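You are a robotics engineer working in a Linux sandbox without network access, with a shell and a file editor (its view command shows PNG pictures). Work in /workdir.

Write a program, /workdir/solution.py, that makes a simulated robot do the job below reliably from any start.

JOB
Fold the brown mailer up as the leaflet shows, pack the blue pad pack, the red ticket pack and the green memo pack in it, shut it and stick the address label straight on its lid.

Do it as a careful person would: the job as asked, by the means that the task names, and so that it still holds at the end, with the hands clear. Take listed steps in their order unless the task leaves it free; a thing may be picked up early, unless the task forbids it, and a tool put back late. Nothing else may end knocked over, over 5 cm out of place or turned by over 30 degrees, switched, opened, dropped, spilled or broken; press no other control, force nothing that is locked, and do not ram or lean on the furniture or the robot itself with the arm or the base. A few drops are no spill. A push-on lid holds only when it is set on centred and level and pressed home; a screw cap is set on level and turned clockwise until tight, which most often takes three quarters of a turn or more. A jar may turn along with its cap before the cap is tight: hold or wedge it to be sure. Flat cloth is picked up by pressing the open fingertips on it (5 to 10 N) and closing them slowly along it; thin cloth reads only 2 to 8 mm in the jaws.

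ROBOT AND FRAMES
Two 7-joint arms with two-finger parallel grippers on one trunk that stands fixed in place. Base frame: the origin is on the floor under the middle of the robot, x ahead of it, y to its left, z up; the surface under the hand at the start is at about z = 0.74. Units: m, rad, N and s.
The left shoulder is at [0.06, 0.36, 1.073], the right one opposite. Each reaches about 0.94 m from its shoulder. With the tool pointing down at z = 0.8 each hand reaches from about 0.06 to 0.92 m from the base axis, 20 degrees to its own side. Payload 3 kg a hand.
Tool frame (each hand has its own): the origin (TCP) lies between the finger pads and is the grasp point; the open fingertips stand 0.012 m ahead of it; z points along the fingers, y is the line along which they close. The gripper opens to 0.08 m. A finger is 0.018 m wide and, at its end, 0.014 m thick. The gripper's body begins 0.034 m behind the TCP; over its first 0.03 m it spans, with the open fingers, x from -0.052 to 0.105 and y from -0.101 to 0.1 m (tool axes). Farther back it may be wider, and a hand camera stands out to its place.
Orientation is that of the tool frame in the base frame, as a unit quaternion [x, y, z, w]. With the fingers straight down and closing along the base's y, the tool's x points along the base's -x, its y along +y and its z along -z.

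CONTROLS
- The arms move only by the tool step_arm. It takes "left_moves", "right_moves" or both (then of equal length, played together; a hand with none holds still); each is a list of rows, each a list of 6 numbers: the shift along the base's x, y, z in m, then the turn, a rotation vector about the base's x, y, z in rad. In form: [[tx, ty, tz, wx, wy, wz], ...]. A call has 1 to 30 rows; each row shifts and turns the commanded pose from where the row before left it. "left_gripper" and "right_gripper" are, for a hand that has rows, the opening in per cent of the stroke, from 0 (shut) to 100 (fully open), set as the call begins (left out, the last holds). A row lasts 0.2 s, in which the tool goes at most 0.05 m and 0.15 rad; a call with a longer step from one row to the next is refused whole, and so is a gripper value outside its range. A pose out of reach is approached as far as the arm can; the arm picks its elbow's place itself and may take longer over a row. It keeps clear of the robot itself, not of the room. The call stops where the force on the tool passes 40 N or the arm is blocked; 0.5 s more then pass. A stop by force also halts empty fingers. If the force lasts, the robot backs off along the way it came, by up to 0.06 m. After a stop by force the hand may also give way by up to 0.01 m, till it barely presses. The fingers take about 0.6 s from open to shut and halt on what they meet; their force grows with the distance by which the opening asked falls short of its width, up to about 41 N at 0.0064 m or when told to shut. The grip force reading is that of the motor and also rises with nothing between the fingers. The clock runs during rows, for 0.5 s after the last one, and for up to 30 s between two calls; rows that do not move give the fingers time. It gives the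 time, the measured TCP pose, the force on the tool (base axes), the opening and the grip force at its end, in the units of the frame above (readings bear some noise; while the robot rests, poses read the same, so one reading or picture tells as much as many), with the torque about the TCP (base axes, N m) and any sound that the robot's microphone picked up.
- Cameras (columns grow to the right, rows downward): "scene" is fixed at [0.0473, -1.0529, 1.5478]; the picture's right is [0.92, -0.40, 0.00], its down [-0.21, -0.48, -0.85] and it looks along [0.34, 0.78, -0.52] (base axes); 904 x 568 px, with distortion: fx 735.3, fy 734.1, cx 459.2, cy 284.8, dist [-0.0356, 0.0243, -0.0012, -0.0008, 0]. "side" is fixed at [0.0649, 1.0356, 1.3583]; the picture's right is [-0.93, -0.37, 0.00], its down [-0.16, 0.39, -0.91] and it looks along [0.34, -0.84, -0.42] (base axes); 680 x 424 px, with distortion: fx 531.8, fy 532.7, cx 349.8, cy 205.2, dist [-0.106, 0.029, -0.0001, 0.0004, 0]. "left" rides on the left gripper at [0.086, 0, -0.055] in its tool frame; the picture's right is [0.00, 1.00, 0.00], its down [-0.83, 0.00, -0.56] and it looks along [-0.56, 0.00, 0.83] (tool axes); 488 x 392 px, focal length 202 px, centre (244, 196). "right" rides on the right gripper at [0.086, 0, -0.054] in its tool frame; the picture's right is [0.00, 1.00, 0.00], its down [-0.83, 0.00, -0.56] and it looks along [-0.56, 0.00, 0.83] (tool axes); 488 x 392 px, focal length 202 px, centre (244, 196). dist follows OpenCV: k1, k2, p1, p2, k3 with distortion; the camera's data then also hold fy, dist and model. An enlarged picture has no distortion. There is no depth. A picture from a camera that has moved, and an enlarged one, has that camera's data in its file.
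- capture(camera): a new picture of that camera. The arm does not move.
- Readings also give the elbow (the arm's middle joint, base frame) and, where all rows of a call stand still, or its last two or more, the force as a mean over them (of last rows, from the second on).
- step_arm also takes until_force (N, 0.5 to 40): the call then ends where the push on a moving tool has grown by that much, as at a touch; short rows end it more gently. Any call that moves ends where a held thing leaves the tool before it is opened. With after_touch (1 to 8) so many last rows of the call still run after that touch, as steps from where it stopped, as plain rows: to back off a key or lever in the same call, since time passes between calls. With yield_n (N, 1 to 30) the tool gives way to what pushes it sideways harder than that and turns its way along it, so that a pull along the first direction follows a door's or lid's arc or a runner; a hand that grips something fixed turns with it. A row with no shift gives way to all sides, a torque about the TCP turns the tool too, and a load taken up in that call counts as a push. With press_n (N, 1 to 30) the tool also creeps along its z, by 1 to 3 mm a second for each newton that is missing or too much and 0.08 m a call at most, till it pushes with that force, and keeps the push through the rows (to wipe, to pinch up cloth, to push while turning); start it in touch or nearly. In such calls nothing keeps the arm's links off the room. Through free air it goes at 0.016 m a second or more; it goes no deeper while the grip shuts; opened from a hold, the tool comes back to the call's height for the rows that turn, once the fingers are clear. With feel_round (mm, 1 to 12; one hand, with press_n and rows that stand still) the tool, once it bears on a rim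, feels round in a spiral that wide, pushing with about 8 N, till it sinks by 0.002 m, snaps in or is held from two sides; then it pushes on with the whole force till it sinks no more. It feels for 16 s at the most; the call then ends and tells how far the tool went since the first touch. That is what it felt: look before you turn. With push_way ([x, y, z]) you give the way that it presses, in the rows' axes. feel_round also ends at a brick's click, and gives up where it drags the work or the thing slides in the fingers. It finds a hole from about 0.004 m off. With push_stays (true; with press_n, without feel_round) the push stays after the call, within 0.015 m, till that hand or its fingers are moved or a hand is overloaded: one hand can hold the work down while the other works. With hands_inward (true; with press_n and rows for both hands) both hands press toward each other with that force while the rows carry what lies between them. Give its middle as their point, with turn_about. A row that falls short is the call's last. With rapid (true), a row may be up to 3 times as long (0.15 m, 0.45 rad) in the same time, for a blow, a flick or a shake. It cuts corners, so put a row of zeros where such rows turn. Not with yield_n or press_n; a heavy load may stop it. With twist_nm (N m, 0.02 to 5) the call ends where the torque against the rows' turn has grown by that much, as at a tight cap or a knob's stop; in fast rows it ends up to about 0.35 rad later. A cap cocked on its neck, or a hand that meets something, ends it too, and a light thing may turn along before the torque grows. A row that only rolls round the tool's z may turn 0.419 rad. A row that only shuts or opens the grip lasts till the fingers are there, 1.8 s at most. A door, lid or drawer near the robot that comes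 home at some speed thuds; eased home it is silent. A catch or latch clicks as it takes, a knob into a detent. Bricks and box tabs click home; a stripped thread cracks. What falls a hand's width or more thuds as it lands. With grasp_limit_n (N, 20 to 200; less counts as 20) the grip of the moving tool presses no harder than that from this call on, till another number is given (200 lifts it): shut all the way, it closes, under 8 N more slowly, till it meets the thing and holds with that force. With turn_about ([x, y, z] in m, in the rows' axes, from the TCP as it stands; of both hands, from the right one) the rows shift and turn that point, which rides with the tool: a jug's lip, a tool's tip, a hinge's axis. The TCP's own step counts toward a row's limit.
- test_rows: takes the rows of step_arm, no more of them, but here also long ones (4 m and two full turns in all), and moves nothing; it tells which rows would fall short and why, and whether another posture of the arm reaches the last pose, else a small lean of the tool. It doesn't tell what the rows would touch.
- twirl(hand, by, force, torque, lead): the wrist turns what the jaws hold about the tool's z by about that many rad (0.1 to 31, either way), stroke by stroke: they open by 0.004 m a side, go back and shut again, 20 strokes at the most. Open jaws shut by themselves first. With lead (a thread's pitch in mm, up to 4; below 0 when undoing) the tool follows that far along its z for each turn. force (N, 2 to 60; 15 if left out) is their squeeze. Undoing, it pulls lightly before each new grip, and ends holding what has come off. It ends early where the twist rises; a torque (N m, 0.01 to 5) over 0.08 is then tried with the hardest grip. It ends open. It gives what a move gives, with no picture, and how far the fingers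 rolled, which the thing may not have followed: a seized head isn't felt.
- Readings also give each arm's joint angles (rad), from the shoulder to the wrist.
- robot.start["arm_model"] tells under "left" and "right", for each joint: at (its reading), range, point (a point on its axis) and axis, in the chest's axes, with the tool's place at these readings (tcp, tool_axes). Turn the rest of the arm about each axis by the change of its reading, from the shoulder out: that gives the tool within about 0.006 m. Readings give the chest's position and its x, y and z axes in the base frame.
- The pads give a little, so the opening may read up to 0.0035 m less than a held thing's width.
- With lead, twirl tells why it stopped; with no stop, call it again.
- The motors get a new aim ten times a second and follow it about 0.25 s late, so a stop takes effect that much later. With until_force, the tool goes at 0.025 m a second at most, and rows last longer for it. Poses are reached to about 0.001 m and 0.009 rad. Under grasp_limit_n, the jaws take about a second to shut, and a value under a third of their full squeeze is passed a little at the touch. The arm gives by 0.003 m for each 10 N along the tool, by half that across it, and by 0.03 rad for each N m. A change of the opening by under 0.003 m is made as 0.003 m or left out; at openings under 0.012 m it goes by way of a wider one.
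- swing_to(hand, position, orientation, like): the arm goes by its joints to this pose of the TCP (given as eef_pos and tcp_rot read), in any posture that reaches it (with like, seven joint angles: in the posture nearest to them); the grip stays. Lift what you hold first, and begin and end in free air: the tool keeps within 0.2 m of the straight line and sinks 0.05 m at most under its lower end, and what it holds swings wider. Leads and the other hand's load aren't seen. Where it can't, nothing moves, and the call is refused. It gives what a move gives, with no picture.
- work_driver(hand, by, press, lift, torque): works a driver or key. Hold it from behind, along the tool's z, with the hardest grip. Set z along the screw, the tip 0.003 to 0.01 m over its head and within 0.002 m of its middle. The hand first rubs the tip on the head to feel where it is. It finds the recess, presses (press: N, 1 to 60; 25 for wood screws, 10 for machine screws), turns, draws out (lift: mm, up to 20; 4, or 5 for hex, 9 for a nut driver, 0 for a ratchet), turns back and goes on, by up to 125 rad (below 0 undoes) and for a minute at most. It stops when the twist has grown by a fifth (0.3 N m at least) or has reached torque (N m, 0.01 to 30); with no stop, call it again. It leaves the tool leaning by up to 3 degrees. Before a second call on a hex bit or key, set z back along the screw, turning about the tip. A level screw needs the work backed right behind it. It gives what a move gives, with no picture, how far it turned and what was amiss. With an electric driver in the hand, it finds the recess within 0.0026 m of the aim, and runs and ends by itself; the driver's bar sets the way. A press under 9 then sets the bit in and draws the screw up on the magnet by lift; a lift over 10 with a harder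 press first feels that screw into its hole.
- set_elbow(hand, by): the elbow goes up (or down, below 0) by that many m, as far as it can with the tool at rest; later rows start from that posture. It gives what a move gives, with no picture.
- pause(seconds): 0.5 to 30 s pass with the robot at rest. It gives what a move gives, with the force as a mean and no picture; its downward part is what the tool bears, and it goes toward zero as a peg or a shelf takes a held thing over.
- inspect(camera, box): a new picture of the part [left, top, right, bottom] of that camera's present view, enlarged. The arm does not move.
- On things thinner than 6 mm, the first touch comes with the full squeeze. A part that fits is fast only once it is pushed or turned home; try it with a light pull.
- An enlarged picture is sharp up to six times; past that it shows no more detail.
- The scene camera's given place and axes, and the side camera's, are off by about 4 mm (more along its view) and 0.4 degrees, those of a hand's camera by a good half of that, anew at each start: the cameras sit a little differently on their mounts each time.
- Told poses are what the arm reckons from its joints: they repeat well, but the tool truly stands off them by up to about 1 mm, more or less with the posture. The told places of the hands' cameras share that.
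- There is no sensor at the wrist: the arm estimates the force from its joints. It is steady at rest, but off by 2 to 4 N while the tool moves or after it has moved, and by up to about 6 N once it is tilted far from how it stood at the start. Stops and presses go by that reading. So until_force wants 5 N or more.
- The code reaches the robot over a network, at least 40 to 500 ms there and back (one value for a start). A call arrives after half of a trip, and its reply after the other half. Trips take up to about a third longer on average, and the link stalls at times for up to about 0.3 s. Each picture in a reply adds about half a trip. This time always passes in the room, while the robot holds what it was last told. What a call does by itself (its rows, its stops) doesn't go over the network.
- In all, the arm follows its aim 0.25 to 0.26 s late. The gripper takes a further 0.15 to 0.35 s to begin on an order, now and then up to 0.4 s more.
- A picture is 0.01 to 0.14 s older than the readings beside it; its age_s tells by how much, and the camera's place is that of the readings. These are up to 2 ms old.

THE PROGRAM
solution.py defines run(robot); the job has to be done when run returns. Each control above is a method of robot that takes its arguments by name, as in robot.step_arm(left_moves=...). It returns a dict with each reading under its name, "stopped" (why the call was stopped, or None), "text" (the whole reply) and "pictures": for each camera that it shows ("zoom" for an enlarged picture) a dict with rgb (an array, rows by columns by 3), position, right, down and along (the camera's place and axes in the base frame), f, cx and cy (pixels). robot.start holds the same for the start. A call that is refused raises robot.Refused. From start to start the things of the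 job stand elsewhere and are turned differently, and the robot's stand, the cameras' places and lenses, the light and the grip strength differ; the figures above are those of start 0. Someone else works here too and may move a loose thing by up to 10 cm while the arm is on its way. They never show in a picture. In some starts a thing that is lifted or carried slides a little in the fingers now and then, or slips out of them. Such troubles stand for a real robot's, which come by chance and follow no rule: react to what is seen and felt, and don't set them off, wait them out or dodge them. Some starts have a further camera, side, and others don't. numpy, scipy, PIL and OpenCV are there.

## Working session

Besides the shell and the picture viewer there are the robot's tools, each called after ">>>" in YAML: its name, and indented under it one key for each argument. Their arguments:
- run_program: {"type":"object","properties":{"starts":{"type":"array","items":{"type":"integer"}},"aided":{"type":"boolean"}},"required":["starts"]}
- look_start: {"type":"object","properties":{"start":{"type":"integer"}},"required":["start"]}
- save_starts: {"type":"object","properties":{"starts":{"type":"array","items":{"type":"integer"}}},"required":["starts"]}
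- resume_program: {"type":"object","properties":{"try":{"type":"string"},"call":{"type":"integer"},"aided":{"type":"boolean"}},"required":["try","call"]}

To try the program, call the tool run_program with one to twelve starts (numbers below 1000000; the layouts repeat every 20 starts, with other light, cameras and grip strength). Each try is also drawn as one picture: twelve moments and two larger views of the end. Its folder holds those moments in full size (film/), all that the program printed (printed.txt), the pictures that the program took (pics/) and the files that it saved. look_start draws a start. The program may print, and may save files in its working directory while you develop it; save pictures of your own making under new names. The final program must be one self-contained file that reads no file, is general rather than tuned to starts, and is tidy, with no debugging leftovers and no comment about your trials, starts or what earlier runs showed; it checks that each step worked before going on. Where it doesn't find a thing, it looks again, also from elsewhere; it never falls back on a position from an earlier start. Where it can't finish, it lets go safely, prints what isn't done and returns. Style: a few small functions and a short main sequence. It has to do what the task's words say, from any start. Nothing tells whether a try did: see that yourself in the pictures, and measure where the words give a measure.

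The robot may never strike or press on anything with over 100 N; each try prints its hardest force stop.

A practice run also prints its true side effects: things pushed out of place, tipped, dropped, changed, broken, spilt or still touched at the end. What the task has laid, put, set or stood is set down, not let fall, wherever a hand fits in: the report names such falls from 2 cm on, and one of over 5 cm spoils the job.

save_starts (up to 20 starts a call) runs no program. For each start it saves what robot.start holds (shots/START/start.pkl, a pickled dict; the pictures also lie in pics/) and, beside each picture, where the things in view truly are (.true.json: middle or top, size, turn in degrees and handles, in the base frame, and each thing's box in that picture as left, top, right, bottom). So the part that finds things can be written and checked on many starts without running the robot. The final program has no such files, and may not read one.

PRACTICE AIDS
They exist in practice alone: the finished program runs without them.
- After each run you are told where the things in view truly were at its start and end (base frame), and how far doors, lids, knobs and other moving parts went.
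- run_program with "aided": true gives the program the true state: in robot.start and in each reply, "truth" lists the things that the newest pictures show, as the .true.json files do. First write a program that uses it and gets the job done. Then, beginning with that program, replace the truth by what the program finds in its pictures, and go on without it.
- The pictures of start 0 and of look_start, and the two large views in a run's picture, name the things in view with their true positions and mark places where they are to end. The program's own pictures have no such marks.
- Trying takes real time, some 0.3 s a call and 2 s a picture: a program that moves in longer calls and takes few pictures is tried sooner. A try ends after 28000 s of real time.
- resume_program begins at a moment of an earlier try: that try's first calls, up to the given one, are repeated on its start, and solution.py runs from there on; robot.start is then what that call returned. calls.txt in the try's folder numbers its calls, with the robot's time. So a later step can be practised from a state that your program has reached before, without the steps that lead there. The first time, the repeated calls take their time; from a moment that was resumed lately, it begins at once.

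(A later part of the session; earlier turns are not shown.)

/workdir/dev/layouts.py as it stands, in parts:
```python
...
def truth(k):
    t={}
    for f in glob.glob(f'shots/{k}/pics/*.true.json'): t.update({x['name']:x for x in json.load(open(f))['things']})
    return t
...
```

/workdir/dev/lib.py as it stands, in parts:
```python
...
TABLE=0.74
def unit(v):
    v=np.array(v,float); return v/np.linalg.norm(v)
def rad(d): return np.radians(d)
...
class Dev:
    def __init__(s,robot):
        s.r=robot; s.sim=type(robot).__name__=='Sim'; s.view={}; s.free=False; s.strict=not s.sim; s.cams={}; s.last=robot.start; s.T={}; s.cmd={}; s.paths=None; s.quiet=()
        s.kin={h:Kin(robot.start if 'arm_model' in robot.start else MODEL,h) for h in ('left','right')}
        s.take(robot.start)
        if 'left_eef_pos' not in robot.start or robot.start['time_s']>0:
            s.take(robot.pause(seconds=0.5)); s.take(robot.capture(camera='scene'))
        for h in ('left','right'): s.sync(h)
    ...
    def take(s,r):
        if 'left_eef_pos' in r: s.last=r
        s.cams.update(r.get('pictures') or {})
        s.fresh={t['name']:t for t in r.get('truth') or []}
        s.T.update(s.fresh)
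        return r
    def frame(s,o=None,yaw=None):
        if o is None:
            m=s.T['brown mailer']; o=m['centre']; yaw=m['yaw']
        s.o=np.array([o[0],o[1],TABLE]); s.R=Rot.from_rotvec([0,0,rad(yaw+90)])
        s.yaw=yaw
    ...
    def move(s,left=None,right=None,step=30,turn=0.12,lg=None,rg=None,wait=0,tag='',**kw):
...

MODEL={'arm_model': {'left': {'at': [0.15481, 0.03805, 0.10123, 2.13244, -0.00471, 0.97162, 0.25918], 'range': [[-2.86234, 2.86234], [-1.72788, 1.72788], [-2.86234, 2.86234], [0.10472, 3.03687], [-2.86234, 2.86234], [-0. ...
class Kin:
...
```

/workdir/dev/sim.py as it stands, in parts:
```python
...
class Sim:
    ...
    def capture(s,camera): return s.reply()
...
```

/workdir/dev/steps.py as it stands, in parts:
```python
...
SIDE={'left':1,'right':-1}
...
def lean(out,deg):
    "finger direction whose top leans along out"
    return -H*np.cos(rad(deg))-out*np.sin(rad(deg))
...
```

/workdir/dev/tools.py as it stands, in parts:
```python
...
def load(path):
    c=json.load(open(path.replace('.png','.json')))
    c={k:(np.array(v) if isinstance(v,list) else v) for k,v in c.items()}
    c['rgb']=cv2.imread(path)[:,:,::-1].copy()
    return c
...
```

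```bash
cd /workdir; cat dev/steps.py
```

```text
U,V,H=np.eye(3)
SIDE={'left':1,'right':-1}
OTHER={'left':'right','right':'left'}
def lean(out,deg):
    "finger direction whose top leans along out"
    return -H*np.cos(rad(deg))-out*np.sin(rad(deg))
def go(d,h,w,g=None,**kw):
    if g is not None: kw[h[0]+'g']=g/.8
    return d.move(**{h:w},**kw)
def upright(M):
    z=M.apply(H); a=np.cross(z,-H); n=np.linalg.norm(a)
    return Rot.from_rotvec(a/max(n,1e-9)*np.arcsin(min(n,1)))*M
def travel(d,h,pose,g=None,height=200):
    "up, over, down"
    p,M=d.cmd[h]; q,N=pose; z=max(TABLE+height/1000,q[2])
    half=lambda M,p:Slerp([0,1],Rot.concatenate([M,upright(M)]))(np.clip((z-p[2])/.2,0,1))
    go(d,h,[(np.r_[p[:2],max(z,p[2])],half(M,p)),(np.r_[q[:2],z],half(N,q)),pose],g,step=45,turn=.14,wait=1); d.sync(h)
def park(d,h,g=None):
    s=SIDE[h]; travel(d,h,(np.array([.48,d.o[1]+s*.31,.99]),Rot.from_rotvec([0,0,-s*rad(45)])*Rot.from_quat([0,1,0,0])),g)
def pin(d,h,p,out,tilt,x,n=28,g=72):
    p=np.array(p,float); z=lean(out,tilt); at=(9*np.sign(out@x),0,12)
    travel(d,h,d.pose(p+30*H,z,x,at),g)
    go(d,h,d.pose(p+9*H,z,x,at),step=10)
    go(d,h,d.pose(p-3*H,z,x,at),until_force=6,step=2)
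    go(d,h,d.cmd[h],wait=8,press_n=n,push_way=[0,0,-1],push_stays=True)
def turned(vec,axis,deg): return Rot.from_rotvec(axis*rad(deg)).apply(vec)
def relocate(d,tag=''):
    d.angles(tag=tag,cams=('scene',)); d.frame()
def drag(d,h,du):
    z=lean(U,0); at=(0,0,12)
    travel(d,h,d.pose((10,0,25),z,-U),72)
    go(d,h,d.pose((10,0,9),z,-U),step=10)
    go(d,h,d.pose((10,0,-3),z,-U),until_force=6,step=2)
    p,M=d.cmd[h]
    go(d,h,(p+d.R.apply(U*du/1000),M),step=4,press_n=8,push_way=[0,0,-1],wait=1)
    d.unpin(h); relocate(d,'dragged')
def front_wall(d,h):
    v=SIDE[h]*35
    def F(b,r,tilt,z=12):
        c=np.array([51.6,1.5])+r*e(b)+1.5*e(b-90)
        return d.pose((-c[0],v,c[1]),lean(-U,tilt),-U,(-9,0,z))
    d.free=True
    travel(d,h,F(20,90,14,2),0)
    go(d,h,[F(0,84,14,2),F(0,76,14,2)],step=10)
    go(d,h,[F(0,69,14,2)]+[F(b,69,14+b/4,2) for b in range(4,40,5)],step=4); d.angles(tag='front 39')
    d.free=False
    go(d,h,[F(b,68,24,2) for b in range(45,76,6)],step=8); d.angles(tag='front 75')
    for bs in ((85,95,105),(115,125,135),(143,)):
        go(d,h,[F(b,58,20) for b in bs],step=6,wait=1,tag='' if d.sim or bs[0]<140 else 'x'); d.angles(tag=f'front {bs[-1]}')
    go(d,h,d.cmd[h],wait=50)
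    go(d,h,[F(b,60,20) for b in (130,110,90,70)]+[F(55,70,20),F(65,130,10)],step=20)
def grip_pose(d,h,W,up=0,back=0,pitch=0,tip=0,far=230):
    s=SIDE[h]; T=lambda x:turned(x,V,W-90+pitch); K=lambda x:turned(x,U,-s*tip)
    return d.pose(np.array([51.6,s*far,up])+turned(-103.2*U,V,pitch)+K(s*(HV-far)*V+1.5*H+T((52+back)*H)),K(T(lean(s*V,HL))),K(T(s*V)))
def hold(d,h,W0,W=90):
    travel(d,h,grip_pose(d,h,W0,back=50),44)
    go(d,h,grip_pose(d,h,W0),step=15)
    go(d,h,d.cmd[h],0,wait=4)
    go(d,h,[grip_pose(d,h,w) for w in np.linspace(W0,W,4)],step=8,wait=1)
def let_go(d,h):
    go(d,h,d.cmd[h],50,wait=4)
    go(d,h,grip_pose(d,h,85,back=60),step=20)
def front_ear(d,h):
    s=SIDE[h]
    def F(g,z=38,r=36):
        c=np.array([-51.6,s*80,z])
        along=s*V*np.cos(rad(g))+U*np.sin(rad(g)); back=-U*np.cos(rad(g))+s*V*np.sin(rad(g))
        reach=1.5+9*abs(back[0])+6.75*abs(back[1])
        return d.pose(c+along*r+back*reach,-H,-U,(0,-s*42.75,12))
    travel(d,h,F(-15),72)
    for gs in ((0,15,30,45,60),(75,90,105,120),(135,145,152)):
        go(d,h,[F(g) for g in gs],step=8,wait=1); d.angles(tag=f'fe {gs[-1]}')
    go(d,h,d.cmd[h],wait=25)
    go(d,h,[F(g) for g in (130,110,90,70)]+[F(70,100)],step=20); d.angles(tag='fe off')
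def touch(d,p,n,z,x,yc=0,half=13.5):
    "pose with the fingertip's end resting on the plane through p with outward normal n"
    x=unit(x-z*(x@z)); y=np.cross(z,x)
    return d.pose(p+n*(9*abs(x@n)+half*abs(y@n)),z,x,(0,yc,12))
def roll(d,h,far=230):
    s=SIDE[h]; o=OTHER[h]; out=s*V
    def P(a,t,i,r,up=0):
        c=np.array([83.2,1.5+up])+71.1*e(a)+6.7*e(a+t)+r*e(a+t+i)+1.5*e(a+t+i-90); return c[0]*out+c[1]*H
    def N(b): n=e(b-90); return n[0]*out+n[1]*H
    def F(p,tilt,z): return d.pose(p+25*U,lean(out,tilt),out,(-9,0,z))
    def T(a,t,i,r,al,yaw=90,w=0,u=0):
        z=lean(out,al); x=turned(unit(out-z*(z@out)),z,-s*yaw)
        return touch(d,P(a,t,i,r)+u*U,N(a+t+i),z,x,*((-s*(w/2+6.75),6.75) if w else ()))
    travel(d,h,F(P(0,0,0,90,28),20,-6),0)
    go(d,o,grip_pose(d,o,90,tip=np.degrees(28/(230+far)),far=far),step=6,wait=2); d.angles(tag='raised')
    go(d,h,F(P(0,0,0,68,28),20,-6),step=8)
    d.move(**{o:grip_pose(d,o,90),h:F(P(7,7,6,67),24,-6)},step=4,wait=1); d.angles(tag='lowered')
    go(d,h,[F(P(a,7,6,67),30,-6) for a in range(12,37,6)]+[F(P(a,7,6,67),30+(a-36)*.3,0) for a in range(42,61,6)],step=10); d.angles(tag='side 46')
    go(d,h,[T(70,7,6,54,28,0,u=20)]+[T(76,7,6,52,25,y) for y in (20,40,60,75,90)],step=10,wait=1); d.angles(tag='yawed')
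    go(d,h,T(76,7,6,52,25,w=64),step=30)
    go(d,h,d.cmd[h],64,wait=4)
    go(d,h,[T(a,t,9,50,25,w=64) for a,t in ((84,8),(90,12),(90,30),(90,45),(90,58))],step=8,wait=1); d.angles(tag='top 58')
    go(d,h,[T(90,t,10,46,20,w=64,u=7) for t in (70,82,92)],step=8,wait=1); d.angles(tag='top 92')
    for t,i,al in ((105,12,12),(108,25,5),(108,38,-3)):
        c=P(90,t,i,40); w=(85-c@out)/np.cos(rad(al))
        go(d,h,d.pose(c+7*U,lean(out,al),-U,(0,-s*w/2,12)),step=6,wait=1)
        go(d,h,d.cmd[h],w,wait=3); d.angles(tag=f'roll {t},{i} w{w:.0f}')
    def S(al,w,hc): return d.pose(7*U+85*out+hc*H,lean(out,al),-U,(0,s*w/2,-6 if al<0 else 12))
    go(d,h,S(-13,34,50),step=6,wait=1); d.angles(tag='leaned')
    for w in (28,22,19):
        go(d,h,S(-13,w,50),w if w>19 else 0,step=2,wait=3); d.angles(tag=f'w{w}')
    go(d,h,S(0,10,30),step=6,wait=2,tag='' if d.sim else 'x'); d.angles(tag='upright')
    go(d,h,d.cmd[h],wait=20,press_n=30,tag='down'); d.angles(tag='down')
    d.unpin(h,12); go(d,h,d.cmd[h],40,wait=5)
    go(d,h,d.pose((0,s*80,130))); d.angles(tag='up')
def start_back(d,h):
    "h holds the front wall; the other hand pins the back wall"
    o=OTHER[h]; s=SIDE[h]
    pin(d,o,(100,-s*28,0),U,36,-U,20)
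    go(d,h,[grip_pose(d,h,90-b*.62,pitch=b) for b in range(8,65,8)],step=15,wait=3,tag='' if d.sim else 'x'); d.angles(tag='base up')
    go(d,h,[grip_pose(d,h,90-b*.62,pitch=b) for b in range(56,19,-9)],step=15); d.angles(tag='base 20')
    p,M=d.cmd[o]; go(d,o,(p+d.R.apply((0,-s*.06,.2)),M),step=20); d.sync(o)
    go(d,h,[grip_pose(d,h,90-b*.62,pitch=b) for b in (10,0)],step=15,wait=1); d.angles(tag='base down')
def back_wall(d,h):
    s=SIDE[h]; out=s*V; o=OTHER[h]
    def F(b,v=67.5,r=190):
        c=np.array([51.6,1.5])+r*e(b)+17*e(b-90)
        return d.pose((c[0],s*v,c[1]),lean(out,55),-out,(0,0,-3))
    travel(d,h,F(20,100),0,height=150)
    go(d,h,[F(20),F(32),F(38)],step=15); d.angles(tag='under')
    let_go(d,o); d.angles(tag='let go')
    pin(d,o,(0,-s*180,0),-out,24,-out,g=50); d.angles(tag='pinned')
    for bs in ((44,52,60),(70,80,90,100),(110,120,130),(136,142)):
        go(d,h,[F(b) for b in bs],step=20,wait=1); d.angles(tag=f'back {bs[-1]}')
    go(d,h,d.cmd[h],wait=50)
    go(d,h,[F(b) for b in (130,115,100,85,70)]+[F(68,190)],step=30); d.angles(tag='back off')
def back_ear(d,h):
    s=SIDE[h]
    def F(g,tilt,z=42,du=0,dv=0,r=38):
        c=np.array([51.6+du,s*(80+dv),z])
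        along=s*V*np.cos(rad(g))-U*np.sin(rad(g)); back=U*np.cos(rad(g))+s*V*np.sin(rad(g))
        fore=9/np.cos(rad(tilt))+max(0,60-z)*np.tan(rad(tilt))*(g<90)
        reach=1.5+fore*abs(back[0])+6.75*abs(back[1])
        x=turned(-U,V,-tilt)
        return d.pose(c+along*r+back*reach,turned(lean(-U,tilt),x,s*SL*np.clip(1.5-g/60,.3,1)),x,(0,-s*(BW/2+6.75),12))
    travel(d,h,F(0,T0,70,-25,20),BW)
    go(d,h,[F(0,T0,49,-10,20),F(0,T0,49,DU,20),F(0,T0,49,DU)],step=10); d.angles(tag='behind')
    for gs in (((0,T0,48,0),(15,T0,47),(30,38,45)),((45,36,44),(60,33),(75,28),(90,25,40,2)),((105,25,38,4),(120,25,38,7),(135,28,38,10),(145,30,38,13),(153,30,38,16))):
        go(d,h,[F(*g) for g in gs],step=8,wait=1); d.angles(tag=f'be {gs[-1][0]}')
    go(d,h,d.cmd[h],wait=25)
    go(d,h,[F(g,25,40,5) for g in (130,110,90,75)]+[F(75,20,100,-20)],step=20); d.angles(tag='be off')
DU=20;BW=72;SL=18;T0=40;HL=20;HV=58
def pitch_box(d,h,deg):
    "tilt the held box about its back edge; the frame follows"
    ways=[]
    for k in range(4):
        c=d.o+d.R.apply((.0516,0,0)); d.R=d.R*Rot.from_rotvec(V*rad(deg/4)); d.o=c-d.R.apply((.0516,0,0)); ways.append(grip_pose(d,h,90))
    go(d,h,ways,step=12,wait=1)
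def slide(d,h,du,dv,dyaw=0):
    ways=[]; o0,R0=d.o,d.R
    for k in (.25,.5,.75,1):
        d.o=o0+R0.apply((du*k/1000,dv*k/1000,0)); d.R=R0*Rot.from_rotvec(H*rad(dyaw*k)); ways.append(grip_pose(d,h,90,up=.5*(k<1)))
    go(d,h,ways,step=12,wait=1)
    if not d.paths: d.yaw+=dyaw
def nudge(d,h,to=93):
    def F(b,r=215):
        c=np.array([51.6,1.5])+r*e(b)+10.5*e(b-90)
        return d.pose((c[0],SIDE[h]*45,c[1]),-H,-U)
    travel(d,h,F(55),0,height=270)
    go(d,h,[F(b) for b in (65,75,85,to)],step=15,wait=2); d.angles(tag='nudged',only='back lid')
    go(d,h,[F(b) for b in (85,75,70)]+[F(70,260)],step=20); d.angles(tag='nudge off',only='back lid')
def crease_back(d,h,top=148):
    s=SIDE[h]
    def F(b,r=60):
        c=np.array([51.6,1.5])+r*e(b); n=e(b-90); z=lean(U,np.clip(130-b,5,50))
        return touch(d,np.array([c[0],s*35,c[1]])+1.5*(n[0]*U+n[1]*H),n[0]*U+n[1]*H,z,U)
    p,M=F(66); travel(d,h,(p+d.R.apply((.04,0,.04)),M),0,height=290)
    for bs in ((66,78,90,100,110),(120,128,134),(140,144,top)):
        go(d,h,[F(b) for b in bs],step=8 if bs[0]<120 else 4,wait=1,tag='' if d.sim or bs[0]<120 else 'x'); d.angles(tag=f'crease {bs[-1]}',cams=('scene',h))
    go(d,h,d.cmd[h],wait=50)
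    go(d,h,[F(b) for b in (135,120,105,90,75,66)]+[(p+d.R.apply((.04,0,.04)),M),(p+d.R.apply((.08,s*.05,.15)),M)],step=20); d.angles(tag='crease off',cams=('scene',h))
def lid_point(b,a,n=0,t=None,s=0):
    "point a along the lid (leaning back by b), n off its inner face; or s along the tuck (leaning back by t)"
    c=np.array([52.6,72.4])+a*e(90-b)
    c=c+(n*e(180-b) if t is None else s*e(90-t)+n*e(180-t))
    return c[0]*U+c[1]*H
def lid_back(d,h):
    s=SIDE[h]
    def F(b,t,r=46): return d.pose(lid_point(b,99.9,0,t,r)+s*25*V,lean(U,t),s*V)
    travel(d,h,F(2,0,80),60,height=270)
    go(d,h,F(2,0),step=15); go(d,h,d.cmd[h],0,wait=4,tag='pinched')
    for bs in ((10,20,30,40),(50,60,70),(80,90),(97,104)):
        go(d,h,[F(b,-b/10) for b in bs],step=12,wait=1,tag='x'); d.angles(tag=f'lid {bs[-1]}',cams=('scene',h),only='back lid tuck')
    go(d,h,[F(b,-b/10+2) for b in (95,85,75,65)],step=15,wait=1)
    go(d,h,d.cmd[h],60,wait=4)
    go(d,h,F(65,-4,110),step=20); d.angles(tag='lid off',cams=('scene',h),only='back lid tuck')
def side_pose(d,h,back=0,u=-33,tilt=24):
    z=lean(-U,tilt); return d.pose(u*U+SIDE[h]*80*V+58*H-back*z,z,-U)
def hold_side(d,h):
    travel(d,h,side_pose(d,h,60),40,height=270)
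    go(d,h,side_pose(d,h),step=15); go(d,h,d.cmd[h],0,wait=4)
def let_side(d,h):
    go(d,h,d.cmd[h],40,wait=4); go(d,h,side_pose(d,h,70),step=20)
def wing(d,h):
    s=SIDE[h]; out=s*V; A=dict(only='back lid tuck lwing rwing')
    def F(g,b,sl=0,tilt=0,a=52,r=48):
        c=r*e(g)+(1.5+9*abs(e(g)[0])+6.75*abs(e(g)[1]))*e(g-90); x=turned(-U,V,tilt)
        return d.pose(lid_point(b,a,c[1])+(72+c[0])*out,turned(lean(U,tilt),x,s*sl),x,(0,-s*42.75,12))
    travel(d,h,F(-12,12,25,18,45,100),72,height=270)
    go(d,h,F(-20,15,25,18,40,52),step=15); d.angles(tag='behind',**A)
    for ks in (((0,0,25,16,40),(10,-5,25,14,40),(22,-5,25,12,40)),((35,-3,25,8,40),(50,0,25,0,42),(65,3,25,-6,44)),((80,6,25,-10,46),(95,9,22,-10,48),(110,12,12,-10,50)),((125,16,4,-10),(140,21,0,-10)),((150,26,0,-10),),((160,32,0,-10),)):
        go(d,h,[F(*k) for k in ks],step=8,wait=1); d.angles(tag=f'wing {ks[-1][0]}',**A)
    go(d,h,[F(*k) for k in ((140,17,0,-10),(120,10,6,-8),(100,8,15,-5),(75,8,25))]+[F(70,8,25,r=100)],step=20); d.angles(tag='wing off',**A)
def pin_rim(d,h):
    out=SIDE[h]*V; z=lean(out,38); p=-8*U+80*out+77.7*H; F=lambda up:d.pose(p+up*H,z,out,(-9,0,12))
    travel(d,h,d.pose(p+12*H+30*out,z,out,(-9,0,12)),0)
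    go(d,h,F(8),step=10); go(d,h,F(-6),until_force=6,step=2)
    go(d,h,d.cmd[h],wait=8,press_n=22,push_way=[0,0,-1],push_stays=True,tag='rim')
def lid_forward(d,h):
    v=SIDE[h]*35*V; A=dict(only='back lid tuck lwing rwing')
    def F(b,a=84): return d.pose(lid_point(b,a,-1.5)+v,lean(U,np.clip(b/3,0,16)),-U,(9,0,12))
    travel(d,h,d.pose(182*U+v+215*H),0,height=230); go(d,h,d.pose(182*U+v+100*H),step=20); d.angles(tag='behind',**A)
    for bs in ((80,68,56,44),(32,20,8,-4),(-16,-28,-40),(-52,-64,-76)):
        go(d,h,[F(b) for b in bs],step=15,wait=1); d.angles(tag=f'lid {-bs[-1]}',**A)
    go(d,h,[F(b) for b in (-60,-45,-30,-15)]+[F(-10,125)],step=15); d.angles(tag='lid off',**A)
def tuck_in(d,h):
    out=SIDE[h]*V; A=dict(only='front back lid tuck',cams=('scene',h))
    def G(p,y,tilt): return d.pose(p+15*out,lean(-U,tilt),out,(0,SIDE[h]*y,12))
    def F(a,t,tilt,s=43): return G(lid_point(-a,99.9,-1.5,-a-t,s),-TW/2,tilt)
    def R(a,tilt,r=48): return G(lid_point(-a,r,-1.5),40,tilt)
    travel(d,h,F(10,50,0),TW,height=240); d.angles(tag='over',**A)
    for ks in (((24,58,0),(34,62,4),(40,68,8)),((43,80,14),(45,92,18)),((47,104,18),(50,115,18)),((55,116,18),(60,115,18))):
        go(d,h,[F(*k) for k in ks],step=8,wait=1); d.angles(tag=f'tuck {ks[-1]}',**A)
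    for u,z,tilt in ((-42,80,12),(-47,80,6),(-54,79,0)):
        go(d,h,G(u*U+z*H,-TW/2,tilt),step=4,turn=.05,wait=1); d.angles(tag=f'down {tilt}',**A)
    go(d,h,G(4*U+79*H,40,0),80,step=6,wait=3); d.angles(tag='opened',**A)
    for z in (75,72):
        go(d,h,G(4*U+z*H,40,0),step=2,wait=2,tag='x'); d.angles(tag=f'lid {z}',**A)
    go(d,h,R(75,0),step=4,wait=1,tag='x'); d.angles(tag='eased',**A)
    go(d,h,G(-25*U+115*H,0,0),step=20); d.angles(tag='free',**A)
    go(d,h,d.cmd[h],20,wait=4)
    go(d,h,G(-25*U+68*H,0,0),step=3,until_force=15,tag='x'); d.angles(tag='pressed',**A)
    go(d,h,G(-25*U+120*H,0,0)); d.angles(tag='off',**A)
TW=58
def fetch(d,h,c,yaw,width,deep=9):
    "c: pack middle (base frame), yaw of its long side"
    x=np.r_[e(yaw),0]; x*=np.sign(x@d.R.apply(V)); M=Rot.from_matrix(np.c_[x,np.cross(-H,x),-H])
    P=lambda z:(np.r_[c[:2],TABLE+(z+12)/1000],M)
    travel(d,h,P(40),width+12,height=230)
    go(d,h,P(16-deep),step=8,wait=1,tag='at pack')
    go(d,h,d.cmd[h],0,wait=7,grasp_limit_n=20,tag='gripped')
    go(d,h,P(60),step=10)
def stow(d,h,tip,width):
    P=lambda z:d.pose((0,0,z),-H,V)
    travel(d,h,P(110),height=200); d.angles(tag='above',cams=('scene',h),only='lid back front')
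    go(d,h,P(60),step=12); go(d,h,P(tip),step=4,wait=2,tag='in'); d.angles(tag='in',cams=('scene',h),only='lid back front')
    go(d,h,d.cmd[h],width+8,wait=5); go(d,h,P(130),step=12); d.angles(tag='out',cams=('scene',h),only='lid back front')
def tab_pose(d,u,v,z,th=28,roll=0):
    "the label's corner tab held with its root at (u, v, z)"
    K=lambda x:turned(x,U,-roll); along=K(lean(-U,90-th))
    return d.pose(np.array([u,v,z])-9*along,along,K(-V))
def peel(d,h):
    travel(d,h,tab_pose(d,-35,-31,95),24,height=170)
    go(d,h,tab_pose(d,-10,-31,75.5),step=6,wait=2,tag='at label')
    go(d,h,d.cmd[h],0,wait=7,grasp_limit_n=200,tag='pinched')
    go(d,h,[tab_pose(d,-10,v,75.5+up,roll=ro) for v,up,ro in ((-31,3,10),(-30,6,20),(-28,11,28),(-25,18,30),(-22,28,30),(-19,40,30),(-17,55,30),(-17,80,30))],step=3,turn=.08,wait=1,tag='peeled')
    go(d,h,tab_pose(d,-20,-17,175),step=15,wait=1)
def label_state(d,tag):
    if d.paths: return
    for c in ('scene','right','left'): d.take(d.r.capture(camera=c))
    t=d.T['address label']; print(' ',tag,d.R.inv().apply(np.array(t['centre'])-d.o)*1000,t['yaw'],t['tilt'],t['foot_top_z'])
def lay_label(d,h):
    v=-51
    go(d,h,tab_pose(d,-5.3,v,175),step=20,wait=1); d.sync(h)
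    go(d,h,tab_pose(d,-5.3,v,98),step=12,wait=2,tag='over'); label_state(d,'over')
    go(d,h,[tab_pose(d,-5.3,v,92),tab_pose(d,-7.7,v,82.5)],step=2,wait=2,tag='touch'); label_state(d,'touch'); d.zoom('scene',(0,-20,75),80)
    go(d,h,[tab_pose(d,-9,v,78,45),tab_pose(d,-10,v,74,65)],step=2,turn=.08,wait=2,tag='laid'); label_state(d,'laid'); d.zoom('scene',(0,-20,75),80)
def dab_pose(d,h,u,v,z,tilt=30):
    out=SIDE[h]*V; return d.pose((u,v,z),lean(out,tilt),out,(9 if tilt else 0,0,12))
def tack(d,h):
    travel(d,h,dab_pose(d,h,18,30,110),0,height=170)
    for u,v in ((18,12),(18,-4),(5,8)):
        go(d,h,dab_pose(d,h,u,v,82),step=10,wait=1); d.sync(h)
        go(d,h,dab_pose(d,h,u,v,64),step=2,until_force=7,tag='dab')
        if u>5: go(d,h,dab_pose(d,h,u,v,82),step=10)
    go(d,h,d.cmd[h],wait=8,press_n=10,push_way=[0,0,-1],push_stays=True,tag='held')
def leave_label(d,h):
    v=-51
    go(d,h,d.cmd[h],8,wait=6); label_state(d,'open')
    for u,z in ((-14,79),(-20,88),(-35,120)):
        go(d,h,tab_pose(d,u,v,z,65),step=3,wait=1,tag='away'); label_state(d,'away'); d.zoom('scene',(0,-20,75),80)
def smooth(d,h):
    for w in (50,19,0):
        for u in (20,0,-20):
            go(d,h,d.pose((u,-20,88)),w,step=20,wait=2); d.sync(h)
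            go(d,h,d.pose((u,-20,64)),step=2,until_force=7,tag='dab'); go(d,h,d.pose((u,-20,88)),step=10)
        label_state(d,'smooth')
```

```bash
cd /workdir; for f in dev/e1.py dev/e2.py dev/e3.py dev/e4.py dev/e5.py dev/e6.py dev/tools.py dev/layouts.py dev/dry.py mk.sh simf.sh; do echo "#### $f"; cat $f; done; ls shots/0 shots/0/pics; python dev/layouts.py
```

```text
#### dev/e1.py
SIM=dict(formed=True,angles={'tuck flap':6})
def run(robot):
    d=Dev(robot); d.frame(); park(d,'left'); park(d,'right')
    for h in ('right','left'):
        o=OTHER[h]; hold_side(d,o)
        d.view=dict(views=((0,90),(90,0)),centre=(20,0,130),scale=.65) if h=='left' else {}
        wing(d,h); park(d,h); let_side(d,o); park(d,o); d.view={}; relocate(d)
#### dev/e2.py
SIM=dict(formed=True,angles={'tuck flap':6,'lid wing':90,'back wall':85},packs=.06)
def run(robot):
    d=Dev(robot); d.frame(); park(d,'left'); park(d,'right')
    hold_side(d,'right'); lid_back(d,'left'); park(d,'left'); let_side(d,'right'); park(d,'right'); relocate(d)
    pin_rim(d,'left'); d.view=dict(views=((90,0),),centre=(20,0,120),scale=.8)
    lid_forward(d,'right'); tuck_in(d,'right')
#### dev/e3.py
SIM=dict(angles={'front wall':81,'back wall':85},edge=-100)
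def side(d,h,shift,far,skip=False):
    o=OTHER[h]
    def take(): hold(d,o,80); d.angles(tag='held'); slide(d,o,*shift); d.angles(tag='slid'); pitch_box(d,o,20); d.angles(tag='pitched')
    def ear1(): back_ear(d,h); park(d,h); pitch_box(d,o,-20)
    def ear2(): front_ear(d,h); park(d,h)
    def lid(): nudge(d,h,100); park(d,h)
    def wall(): roll(d,h,far); park(d,h)
    def off(): let_go(d,o); park(d,o)
    if not skip:
        prepare(d,o,lambda:(take(),ear1(),ear2(),wall(),off()))
        take(); perform(d,h,ear1); perform(d,h,ear2)
    perform(d,h,lid); perform(d,h,wall); off(); relocate(d,h+' side')
def run(robot):
    d=Dev(robot); d.frame(); d.quiet='fe raised lowered side yawed top roll w28 w22 w19 slid'.split()
    side(d,'left',(80,0,0),230)
    side(d,'right',(-10,90,5),85)
    d.zoom('scene',(0,0,80),130)
#### dev/e4.py
SIM=dict(formed=True,angles={'tuck flap':6,'back wall':85})
def run(robot):
    d=Dev(robot)
    d.frame() if d.sim else d.frame((.452,.048),-90)
    def both(h,extra=None):
        o=OTHER[h]
        perform(d,o,lambda:hold_side(d,o),holder=True)
        perform(d,h,lambda:(wing(d,h),park(d,h)))
        if extra: perform(d,h,lambda:(extra(d,h),park(d,h)))
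        let_side(d,o); park(d,o)
    both('right'); d.angles(tag='right done',cams=('scene','side'))
    both('left',lid_back); d.angles(tag='left done',cams=('scene','side'))
    d.zoom('scene',(0,0,80),130)
#### dev/e5.py
SIM=dict(formed=True,angles={'tuck flap':60,'lid wing':92,'back wall':85,'lid':27})
def run(robot):
    d=Dev(robot); d.frame()
    pin_rim(d,'right'); d.view=dict(views=((90,0),),centre=(20,0,120),scale=.8)
    tuck_in(d,'left')
#### dev/e6.py
def run(robot):
    d=Dev(robot); h='right'; d.frame((.453,-.064),-90)
    perform(d,'left',lambda:tack(d,'left')); label_state(d,'tacked')
    leave_label(d,h); park(d,h); d.unpin('left'); label_state(d,'free'); d.zoom('left',(0,-20,75),80)
    travel(d,'left',d.pose((0,-20,120))); smooth(d,'left')
    travel(d,'left',d.pose((60,-20,180))); d.take(robot.capture(camera='left')); d.zoom('left',(0,0,75),110); label_state(d,'end')
#### dev/tools.py
import cv2, json, numpy as np
def load(path):
    c=json.load(open(path.replace('.png','.json')))
    c={k:(np.array(v) if isinstance(v,list) else v) for k,v in c.items()}
    c['rgb']=cv2.imread(path)[:,:,::-1].copy()
    return c
def project(c,P):
    d=np.asarray(P,float)-c['position']
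    z=d@c['along']; x=d@c['right']/z; y=d@c['down']/z
    if 'dist' in c:
        k1,k2,p1,p2,k3=c['dist']; r2=x*x+y*y; g=1+k1*r2+k2*r2*r2+k3*r2**3
        x,y=x*g+2*p1*x*y+p2*(r2+2*x*x), y*g+p1*(r2+2*y*y)+2*p2*x*y
    return np.stack([c['cx']+c['f']*x,c['cy']+c.get('fy',c['f'])*y],-1)
def ortho(c,o,ang,ur,vr,z,res):
    u=np.arange(ur[1],ur[0],-res); v=np.arange(vr[1],vr[0],-res)
    U,V=np.meshgrid(u,v,indexing='ij')
    P=np.stack([o[0]+U*np.cos(ang)-V*np.sin(ang),o[1]+U*np.sin(ang)+V*np.cos(ang),U*0+z],-1)
    p=(project(c,P)-0.5).astype(np.float32)
    im=cv2.remap(c['rgb'],p[...,0],p[...,1],cv2.INTER_CUBIC)
    h,w=c['rgb'].shape[:2]
    ok=(p[...,0]>=0)&(p[...,0]<=w-1)&(p[...,1]>=0)&(p[...,1]<=h-1)
    return im,ok
#### dev/layouts.py
import json,glob,pickle,sys,numpy as np,cv2
sys.path.insert(0,'dev'); from tools import *
def truth(k):
    t={}
    for f in glob.glob(f'shots/{k}/pics/*.true.json'): t.update({x['name']:x for x in json.load(open(f))['things']})
    return t
if __name__=='__main__':
    tiles=[]
    for k in range(20):
        t=truth(k); m=t['brown mailer']; o=np.array(m['centre'][:2])
        acc=None
        for cam in ('scene','side','left','right'):
            c=load(f'shots/{k}/pics/000_{cam}.png'); im,ok=ortho(c,o,0,(-.22,.42),(-.45,.45),.74,.003)
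            hsv=cv2.cvtColor(im,cv2.COLOR_RGB2HSV); good=ok&(hsv[...,1]>50)
            if acc is None: acc=im*ok[...,None]; have=good
            else: put=good&~have; acc[put]=im[put]; have|=good
        cv2.putText(acc,str(k),(3,14),0,.5,(255,255,0),1); tiles.append(acc[:,:,::-1])
    cv2.imwrite('pics/a.png',np.vstack([np.hstack(tiles[i:i+5]) for i in range(0,20,5)]))
#### dev/dry.py
import sys,numpy as np
sys.path.insert(0,'/workdir/dev'); from kin import Dry
G={}; exec(open('dev/lib.py').read()+open('dev/steps.py').read()+open(sys.argv[1]).read(),G)
D=G['Dev']
def angles(s,tag='',**k):
    if s.paths: return
    r=s.r; r.box=(s.o[0],s.o[1],s.yaw+90); s.take(r.capture('scene'))
    if r.err>.002 or r.margin[0]<.15 or r.gap[0]<30: print(f'   {tag}: err {r.err*1000:.0f} margin {r.margin[0]:.2f} {r.margin[1]} gap {r.gap[0]:.0f} {r.gap[1]}')
    r.reset()
D.angles=angles; D.zoom=D.show=lambda *a,**k:0
for b in eval(sys.argv[2]): print('==',b); G['run'](Dry(*b))
#### mk.sh
cat dev/lib.py dev/steps.py dev/${1:-e1}.py > solution.py
#### simf.sh
python dev/sim.py "$@" 2>&1 | sed 's/[LR].tip>[lr]\(inner\|outer\):[0-9]* *//g; s/ \(lbe\|lfe\|rbe\|rfe\|linner\|rinner\|louter\|router\|ltop\|rtop\)=\(84\|90\|96\)//g' | sed 's/ [lr]inner>pack0:[0-9]*//; s/ [lr]wing=8[89]//g' | grep -v '^ *$' | cut -c1-200
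shots/0:
pics
start.pkl

shots/0/pics:
000_left.json
000_left.png
000_left.true.json
000_right.json
000_right.png
000_right.true.json
000_scene.json
000_scene.png
000_scene.true.json
000_side.json
000_side.png
000_side.true.json
```

View /workdir/pics/a.png

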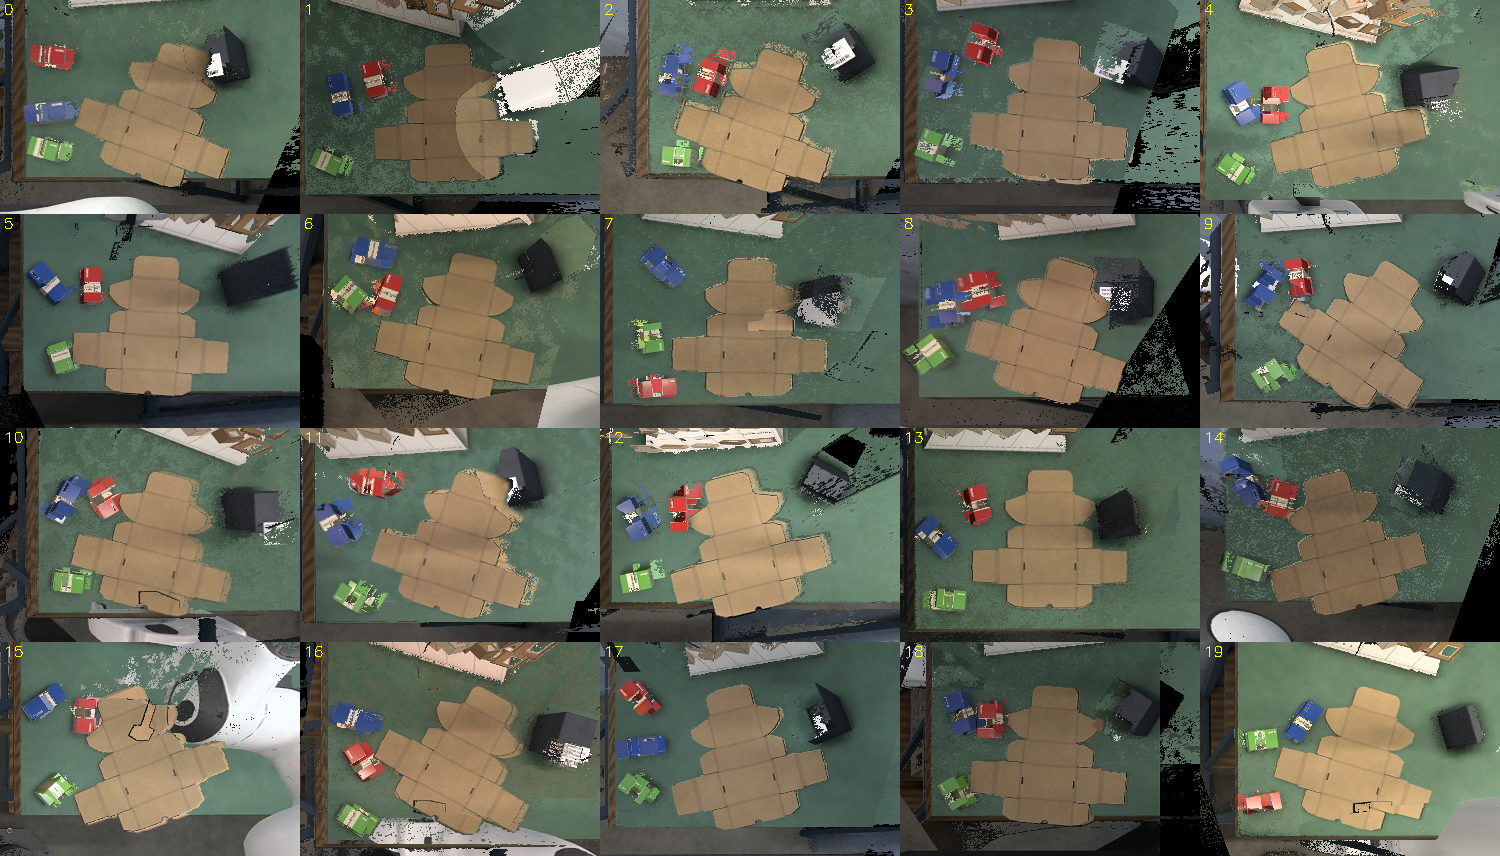

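```bash
cd /workdir; python - <<'E'
import sys,glob,json,cv2,numpy as np
sys.path.insert(0,'dev'); from layouts import *
t=truth(18)
for k,v in t.items():
    if 'now' not in v: print({a:b for a,b in v.items() if a not in('box','handles')})
print([truth(k)['brown mailer']['foot_top_z'] for k in range(20)])
for f in sorted(glob.glob('runs/059*/pics/*zoom*.json'))[-4:]:
    if 'true' in f: continue
    j=json.load(open(f)); print(f,cv2.imread(f.replace('.json','.png')).shape,{k:j[k] for k in j if k in('f','cx','cy','age_s')})
import pickle
s=pickle.load(open('shots/18/start.pkl','rb')); print(s.keys(), s['pictures']['left'].keys(), s['pictures']['scene'].keys())
for k in range(20):
    s=pickle.load(open(f'shots/{k}/start.pkl','rb')); p=s['pictures']
    print(k,np.round(s['left_eef_pos'],2),np.round(s['right_eef_pos'],2),np.round(s['chest position'],3),list(p),p['left']['rgb'].shape,round(p['left']['f']),round(p['right']['f']),np.round(p['scene']['position'],2))
E
ls runs/059*/ ; tail -5 runs/059*/calls.txt | cut -c1-200
```

```text
{'name': 'brown mailer', 'centre': [0.395, -0.028, 0.741], 'size': [0.166, 0.103, 0.003], 'yaw': -95.0, 'tilt': 0, 'foot_top_z': [0.74, 0.743]}
{'name': 'blue pad pack', 'centre': [0.601, 0.227, 0.748], 'size': [0.12, 0.052, 0.016], 'yaw': -161.0, 'tilt': 0, 'foot_top_z': [0.74, 0.756]}
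{'name': 'brown mailer inside', 'top': [0.399, -0.029, 0.743], 'size': [0.122, 0.076], 'yaw': -95.0}
{'name': 'red ticket pack', 'centre': [0.578, 0.139, 0.748], 'size': [0.1, 0.05, 0.016], 'yaw': 178.0, 'tilt': 0, 'foot_top_z': [0.74, 0.756]}
{'name': 'green memo pack', 'centre': [0.365, 0.236, 0.748], 'size': [0.085, 0.055, 0.016], 'yaw': -151.0, 'tilt': 0, 'foot_top_z': [0.74, 0.756]}
{'name': 'address label', 'centre': [0.562, -0.269, 0.816], 'size': [0.08, 0.06, 0.0], 'yaw': -122.0, 'tilt': 0, 'foot_top_z': [0.815, 0.816]}
{'name': 'label feeder', 'centre': [0.606, -0.298, 0.777], 'size': [0.12, 0.118, 0.075], 'yaw': -122.0, 'tilt': 0, 'foot_top_z': [0.74, 0.815]}
[[0.74, 0.743], [0.74, 0.743], [0.74, 0.743], [0.74, 0.743], [0.74, 0.743], [0.74, 0.743], [0.74, 0.743], [0.74, 0.743], [0.74, 0.743], [0.74, 0.743], [0.74, 0.743], [0.74, 0.743], [0.74, 0.743], [0.74, 0.743], [0.74, 0.743], [0.74, 0.743], [0.74, 0.743], [0.74, 0.743], [0.74, 0.743], [0.74, 0.743]]
runs/059_start18/pics/580_zoom.json (571, 904, 3) {'f': 3726.0, 'cx': 644.6, 'cy': -29.4, 'age_s': 0.038}
runs/059_start18/pics/585_zoom.json (571, 904, 3) {'f': 3726.0, 'cx': 644.6, 'cy': -29.4, 'age_s': 0.041}
runs/059_start18/pics/591_zoom.json (392, 488, 3) {'f': 617.3, 'cx': 271.4, 'cy': 157.9, 'age_s': 0.047}
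runs/059_start18/pics/631_zoom.json (392, 488, 3) {'f': 448.9, 'cx': 190.8, 'cy': 414.5, 'age_s': 0.034}
dict_keys(['stopped', 'text', 'time_s', 'left_eef_pos', 'left_tcp_rot', 'left_force', 'left_ft_torque', 'left_gripper_width', 'left_grasp_force', 'left_joint angles', 'left_elbow', 'right_eef_pos', 'right_tcp_rot', 'right_force', 'right_ft_torque', 'right_gripper_width', 'right_grasp_force', 'right_joint angles', 'right_elbow', 'chest position', 'chest axes', 'pictures', 'arm_model']) dict_keys(['position', 'right', 'down', 'along', 'f', 'cx', 'cy', 'age_s', 'rgb']) dict_keys(['position', 'right', 'down', 'along', 'f', 'cx', 'cy', 'fy', 'dist', 'model', 'age_s', 'rgb'])
0 [0.59 0.22 1.03] [ 0.51 -0.22  1.03] [ 0.    -0.     1.073] ['scene', 'right', 'left', 'side'] (392, 488, 3) 202 202 [ 0.05 -1.05  1.55]
1 [0.5  0.32 1.01] [ 0.62 -0.12  1.02] [0.    0.    1.073] ['scene', 'right', 'left', 'side'] (392, 488, 3) 202 202 [ 0.04 -0.29  1.7 ]
2 [0.58 0.35 1.  ] [ 0.64 -0.18  1.05] [-0.     0.     1.073] ['scene', 'right', 'left', 'side'] (392, 488, 3) 202 202 [ 0.07 -0.97  1.54]
3 [0.6  0.35 1.07] [ 0.67 -0.11  1.01] [-0.     0.     1.073] ['scene', 'right', 'left', 'side'] (392, 488, 3) 202 202 [ 0.19 -0.72  1.35]
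4 [0.5  0.3  1.03] [ 0.51 -0.15  0.99] [ 0.    -0.     1.073] ['scene', 'right', 'left', 'side'] (392, 488, 3) 202 202 [0.84 0.57 1.66]
5 [0.55 0.43 1.03] [ 0.54 -0.07  0.98] [-0.    -0.     1.073] ['scene', 'right', 'left', 'side'] (392, 488, 3) 202 202 [0.14 0.73 1.52]
6 [0.53 0.43 1.04] [0.62 0.01 1.02] [-0.    -0.     1.073] ['scene', 'right', 'left', 'side'] (392, 488, 3) 202 202 [-0.01  0.71  1.32]
7 [0.51 0.21 1.03] [ 0.56 -0.23  1.05] [0.    0.    1.073] ['scene', 'right', 'left', 'side'] (392, 488, 3) 202 202 [0.39 0.97 1.51]
8 [0.59 0.35 1.04] [ 0.63 -0.27  1.02] [ 0.    -0.     1.073] ['scene', 'right', 'left', 'side'] (392, 488, 3) 202 202 [ 0.1  -0.69  1.34]
9 [0.48 0.38 0.98] [ 0.48 -0.06  1.02] [-0.     0.     1.073] ['scene', 'right', 'left', 'side'] (392, 488, 3) 202 202 [ 0.31 -0.6   1.44]
10 [0.55 0.31 1.02] [ 0.58 -0.19  1.07] [ 0.    -0.     1.073] ['scene', 'right', 'left', 'side'] (392, 488, 3) 202 202 [0.78 0.72 1.49]
11 [0.51 0.33 0.98] [ 0.55 -0.12  1.04] [ 0.    -0.     1.073] ['scene', 'right', 'left', 'side'] (392, 488, 3) 202 202 [ 0.25 -0.94  1.62]
12 [0.61 0.3  0.99] [ 0.49 -0.21  1.05] [0.    0.    1.073] ['scene', 'right', 'left', 'side'] (392, 488, 3) 202 202 [ 1.02 -0.27  1.54]
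13 [0.61 0.21 1.06] [ 0.53 -0.29  1.07] [-0.    -0.     1.073] ['scene', 'right', 'left', 'side'] (392, 488, 3) 202 202 [0.07 0.91 1.6 ]
14 [0.54 0.44 0.99] [ 0.53 -0.01  1.06] [0.    0.    1.073] ['scene', 'right', 'left', 'side'] (392, 488, 3) 202 202 [ 0.24 -0.75  1.71]
15 [0.63 0.3  1.04] [ 0.6  -0.26  1.03] [-0.    -0.     1.073] ['scene', 'right', 'left', 'side'] (392, 488, 3) 202 202 [0.43 0.91 1.77]
16 [0.42 0.42 1.02] [0.58 0.01 1.06] [0.    0.    1.073] ['scene', 'right', 'left', 'side'] (392, 488, 3) 202 202 [0.55 0.81 1.6 ]
17 [0.47 0.22 1.06] [ 0.62 -0.2   0.98] [-0.    -0.     1.073] ['scene', 'right', 'left', 'side'] (392, 488, 3) 202 202 [ 0.19 -1.04  1.55]
18 [0.48 0.31 1.06] [ 0.6  -0.19  1.06] [0.    0.    1.073] ['scene', 'right', 'left', 'side'] (392, 488, 3) 202 202 [ 0.5  -0.71  1.42]
19 [0.36 0.38 1.04] [0.58 0.   1.06] [0.    0.    1.073] ['scene', 'right', 'left', 'side'] (392, 488, 3) 202 202 [0.38 0.71 1.52]
calls.txt
film
film.png
pics
printed.txt
solution.py
562 980.3 s capture
563 980.6 s inspect
564 981.0 s capture
565 981.3 s capture
566 981.6 s capture
```

```bash
cd /workdir; cat > dev/e1.py <<'E'
def view(x,y,h,yaw,tilt):
    out=Rot.from_rotvec(H*rad(yaw)).apply(U); z=lean(out,tilt); xx=unit(-out-z*(z@-out))
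    return np.array([x,y,TABLE+h/1000]),Rot.from_matrix(np.c_[xx,np.cross(z,xx),z])
def run(robot):
    d=Dev(robot); d.frame(); d.strict=False
    for x,y,h,yaw,tilt in ((.38,.19,260,0,24),(.47,.24,270,90,8),(.56,.27,260,30,10)):
        d.move(left=view(x,y,h,-yaw,tilt),right=view(x,-y,h,yaw,tilt),step=45,turn=.14,wait=2)
        for c in SIDE: d.take(robot.capture(camera=c))
E
sh mk.sh e1
```

```text
(no output)
```

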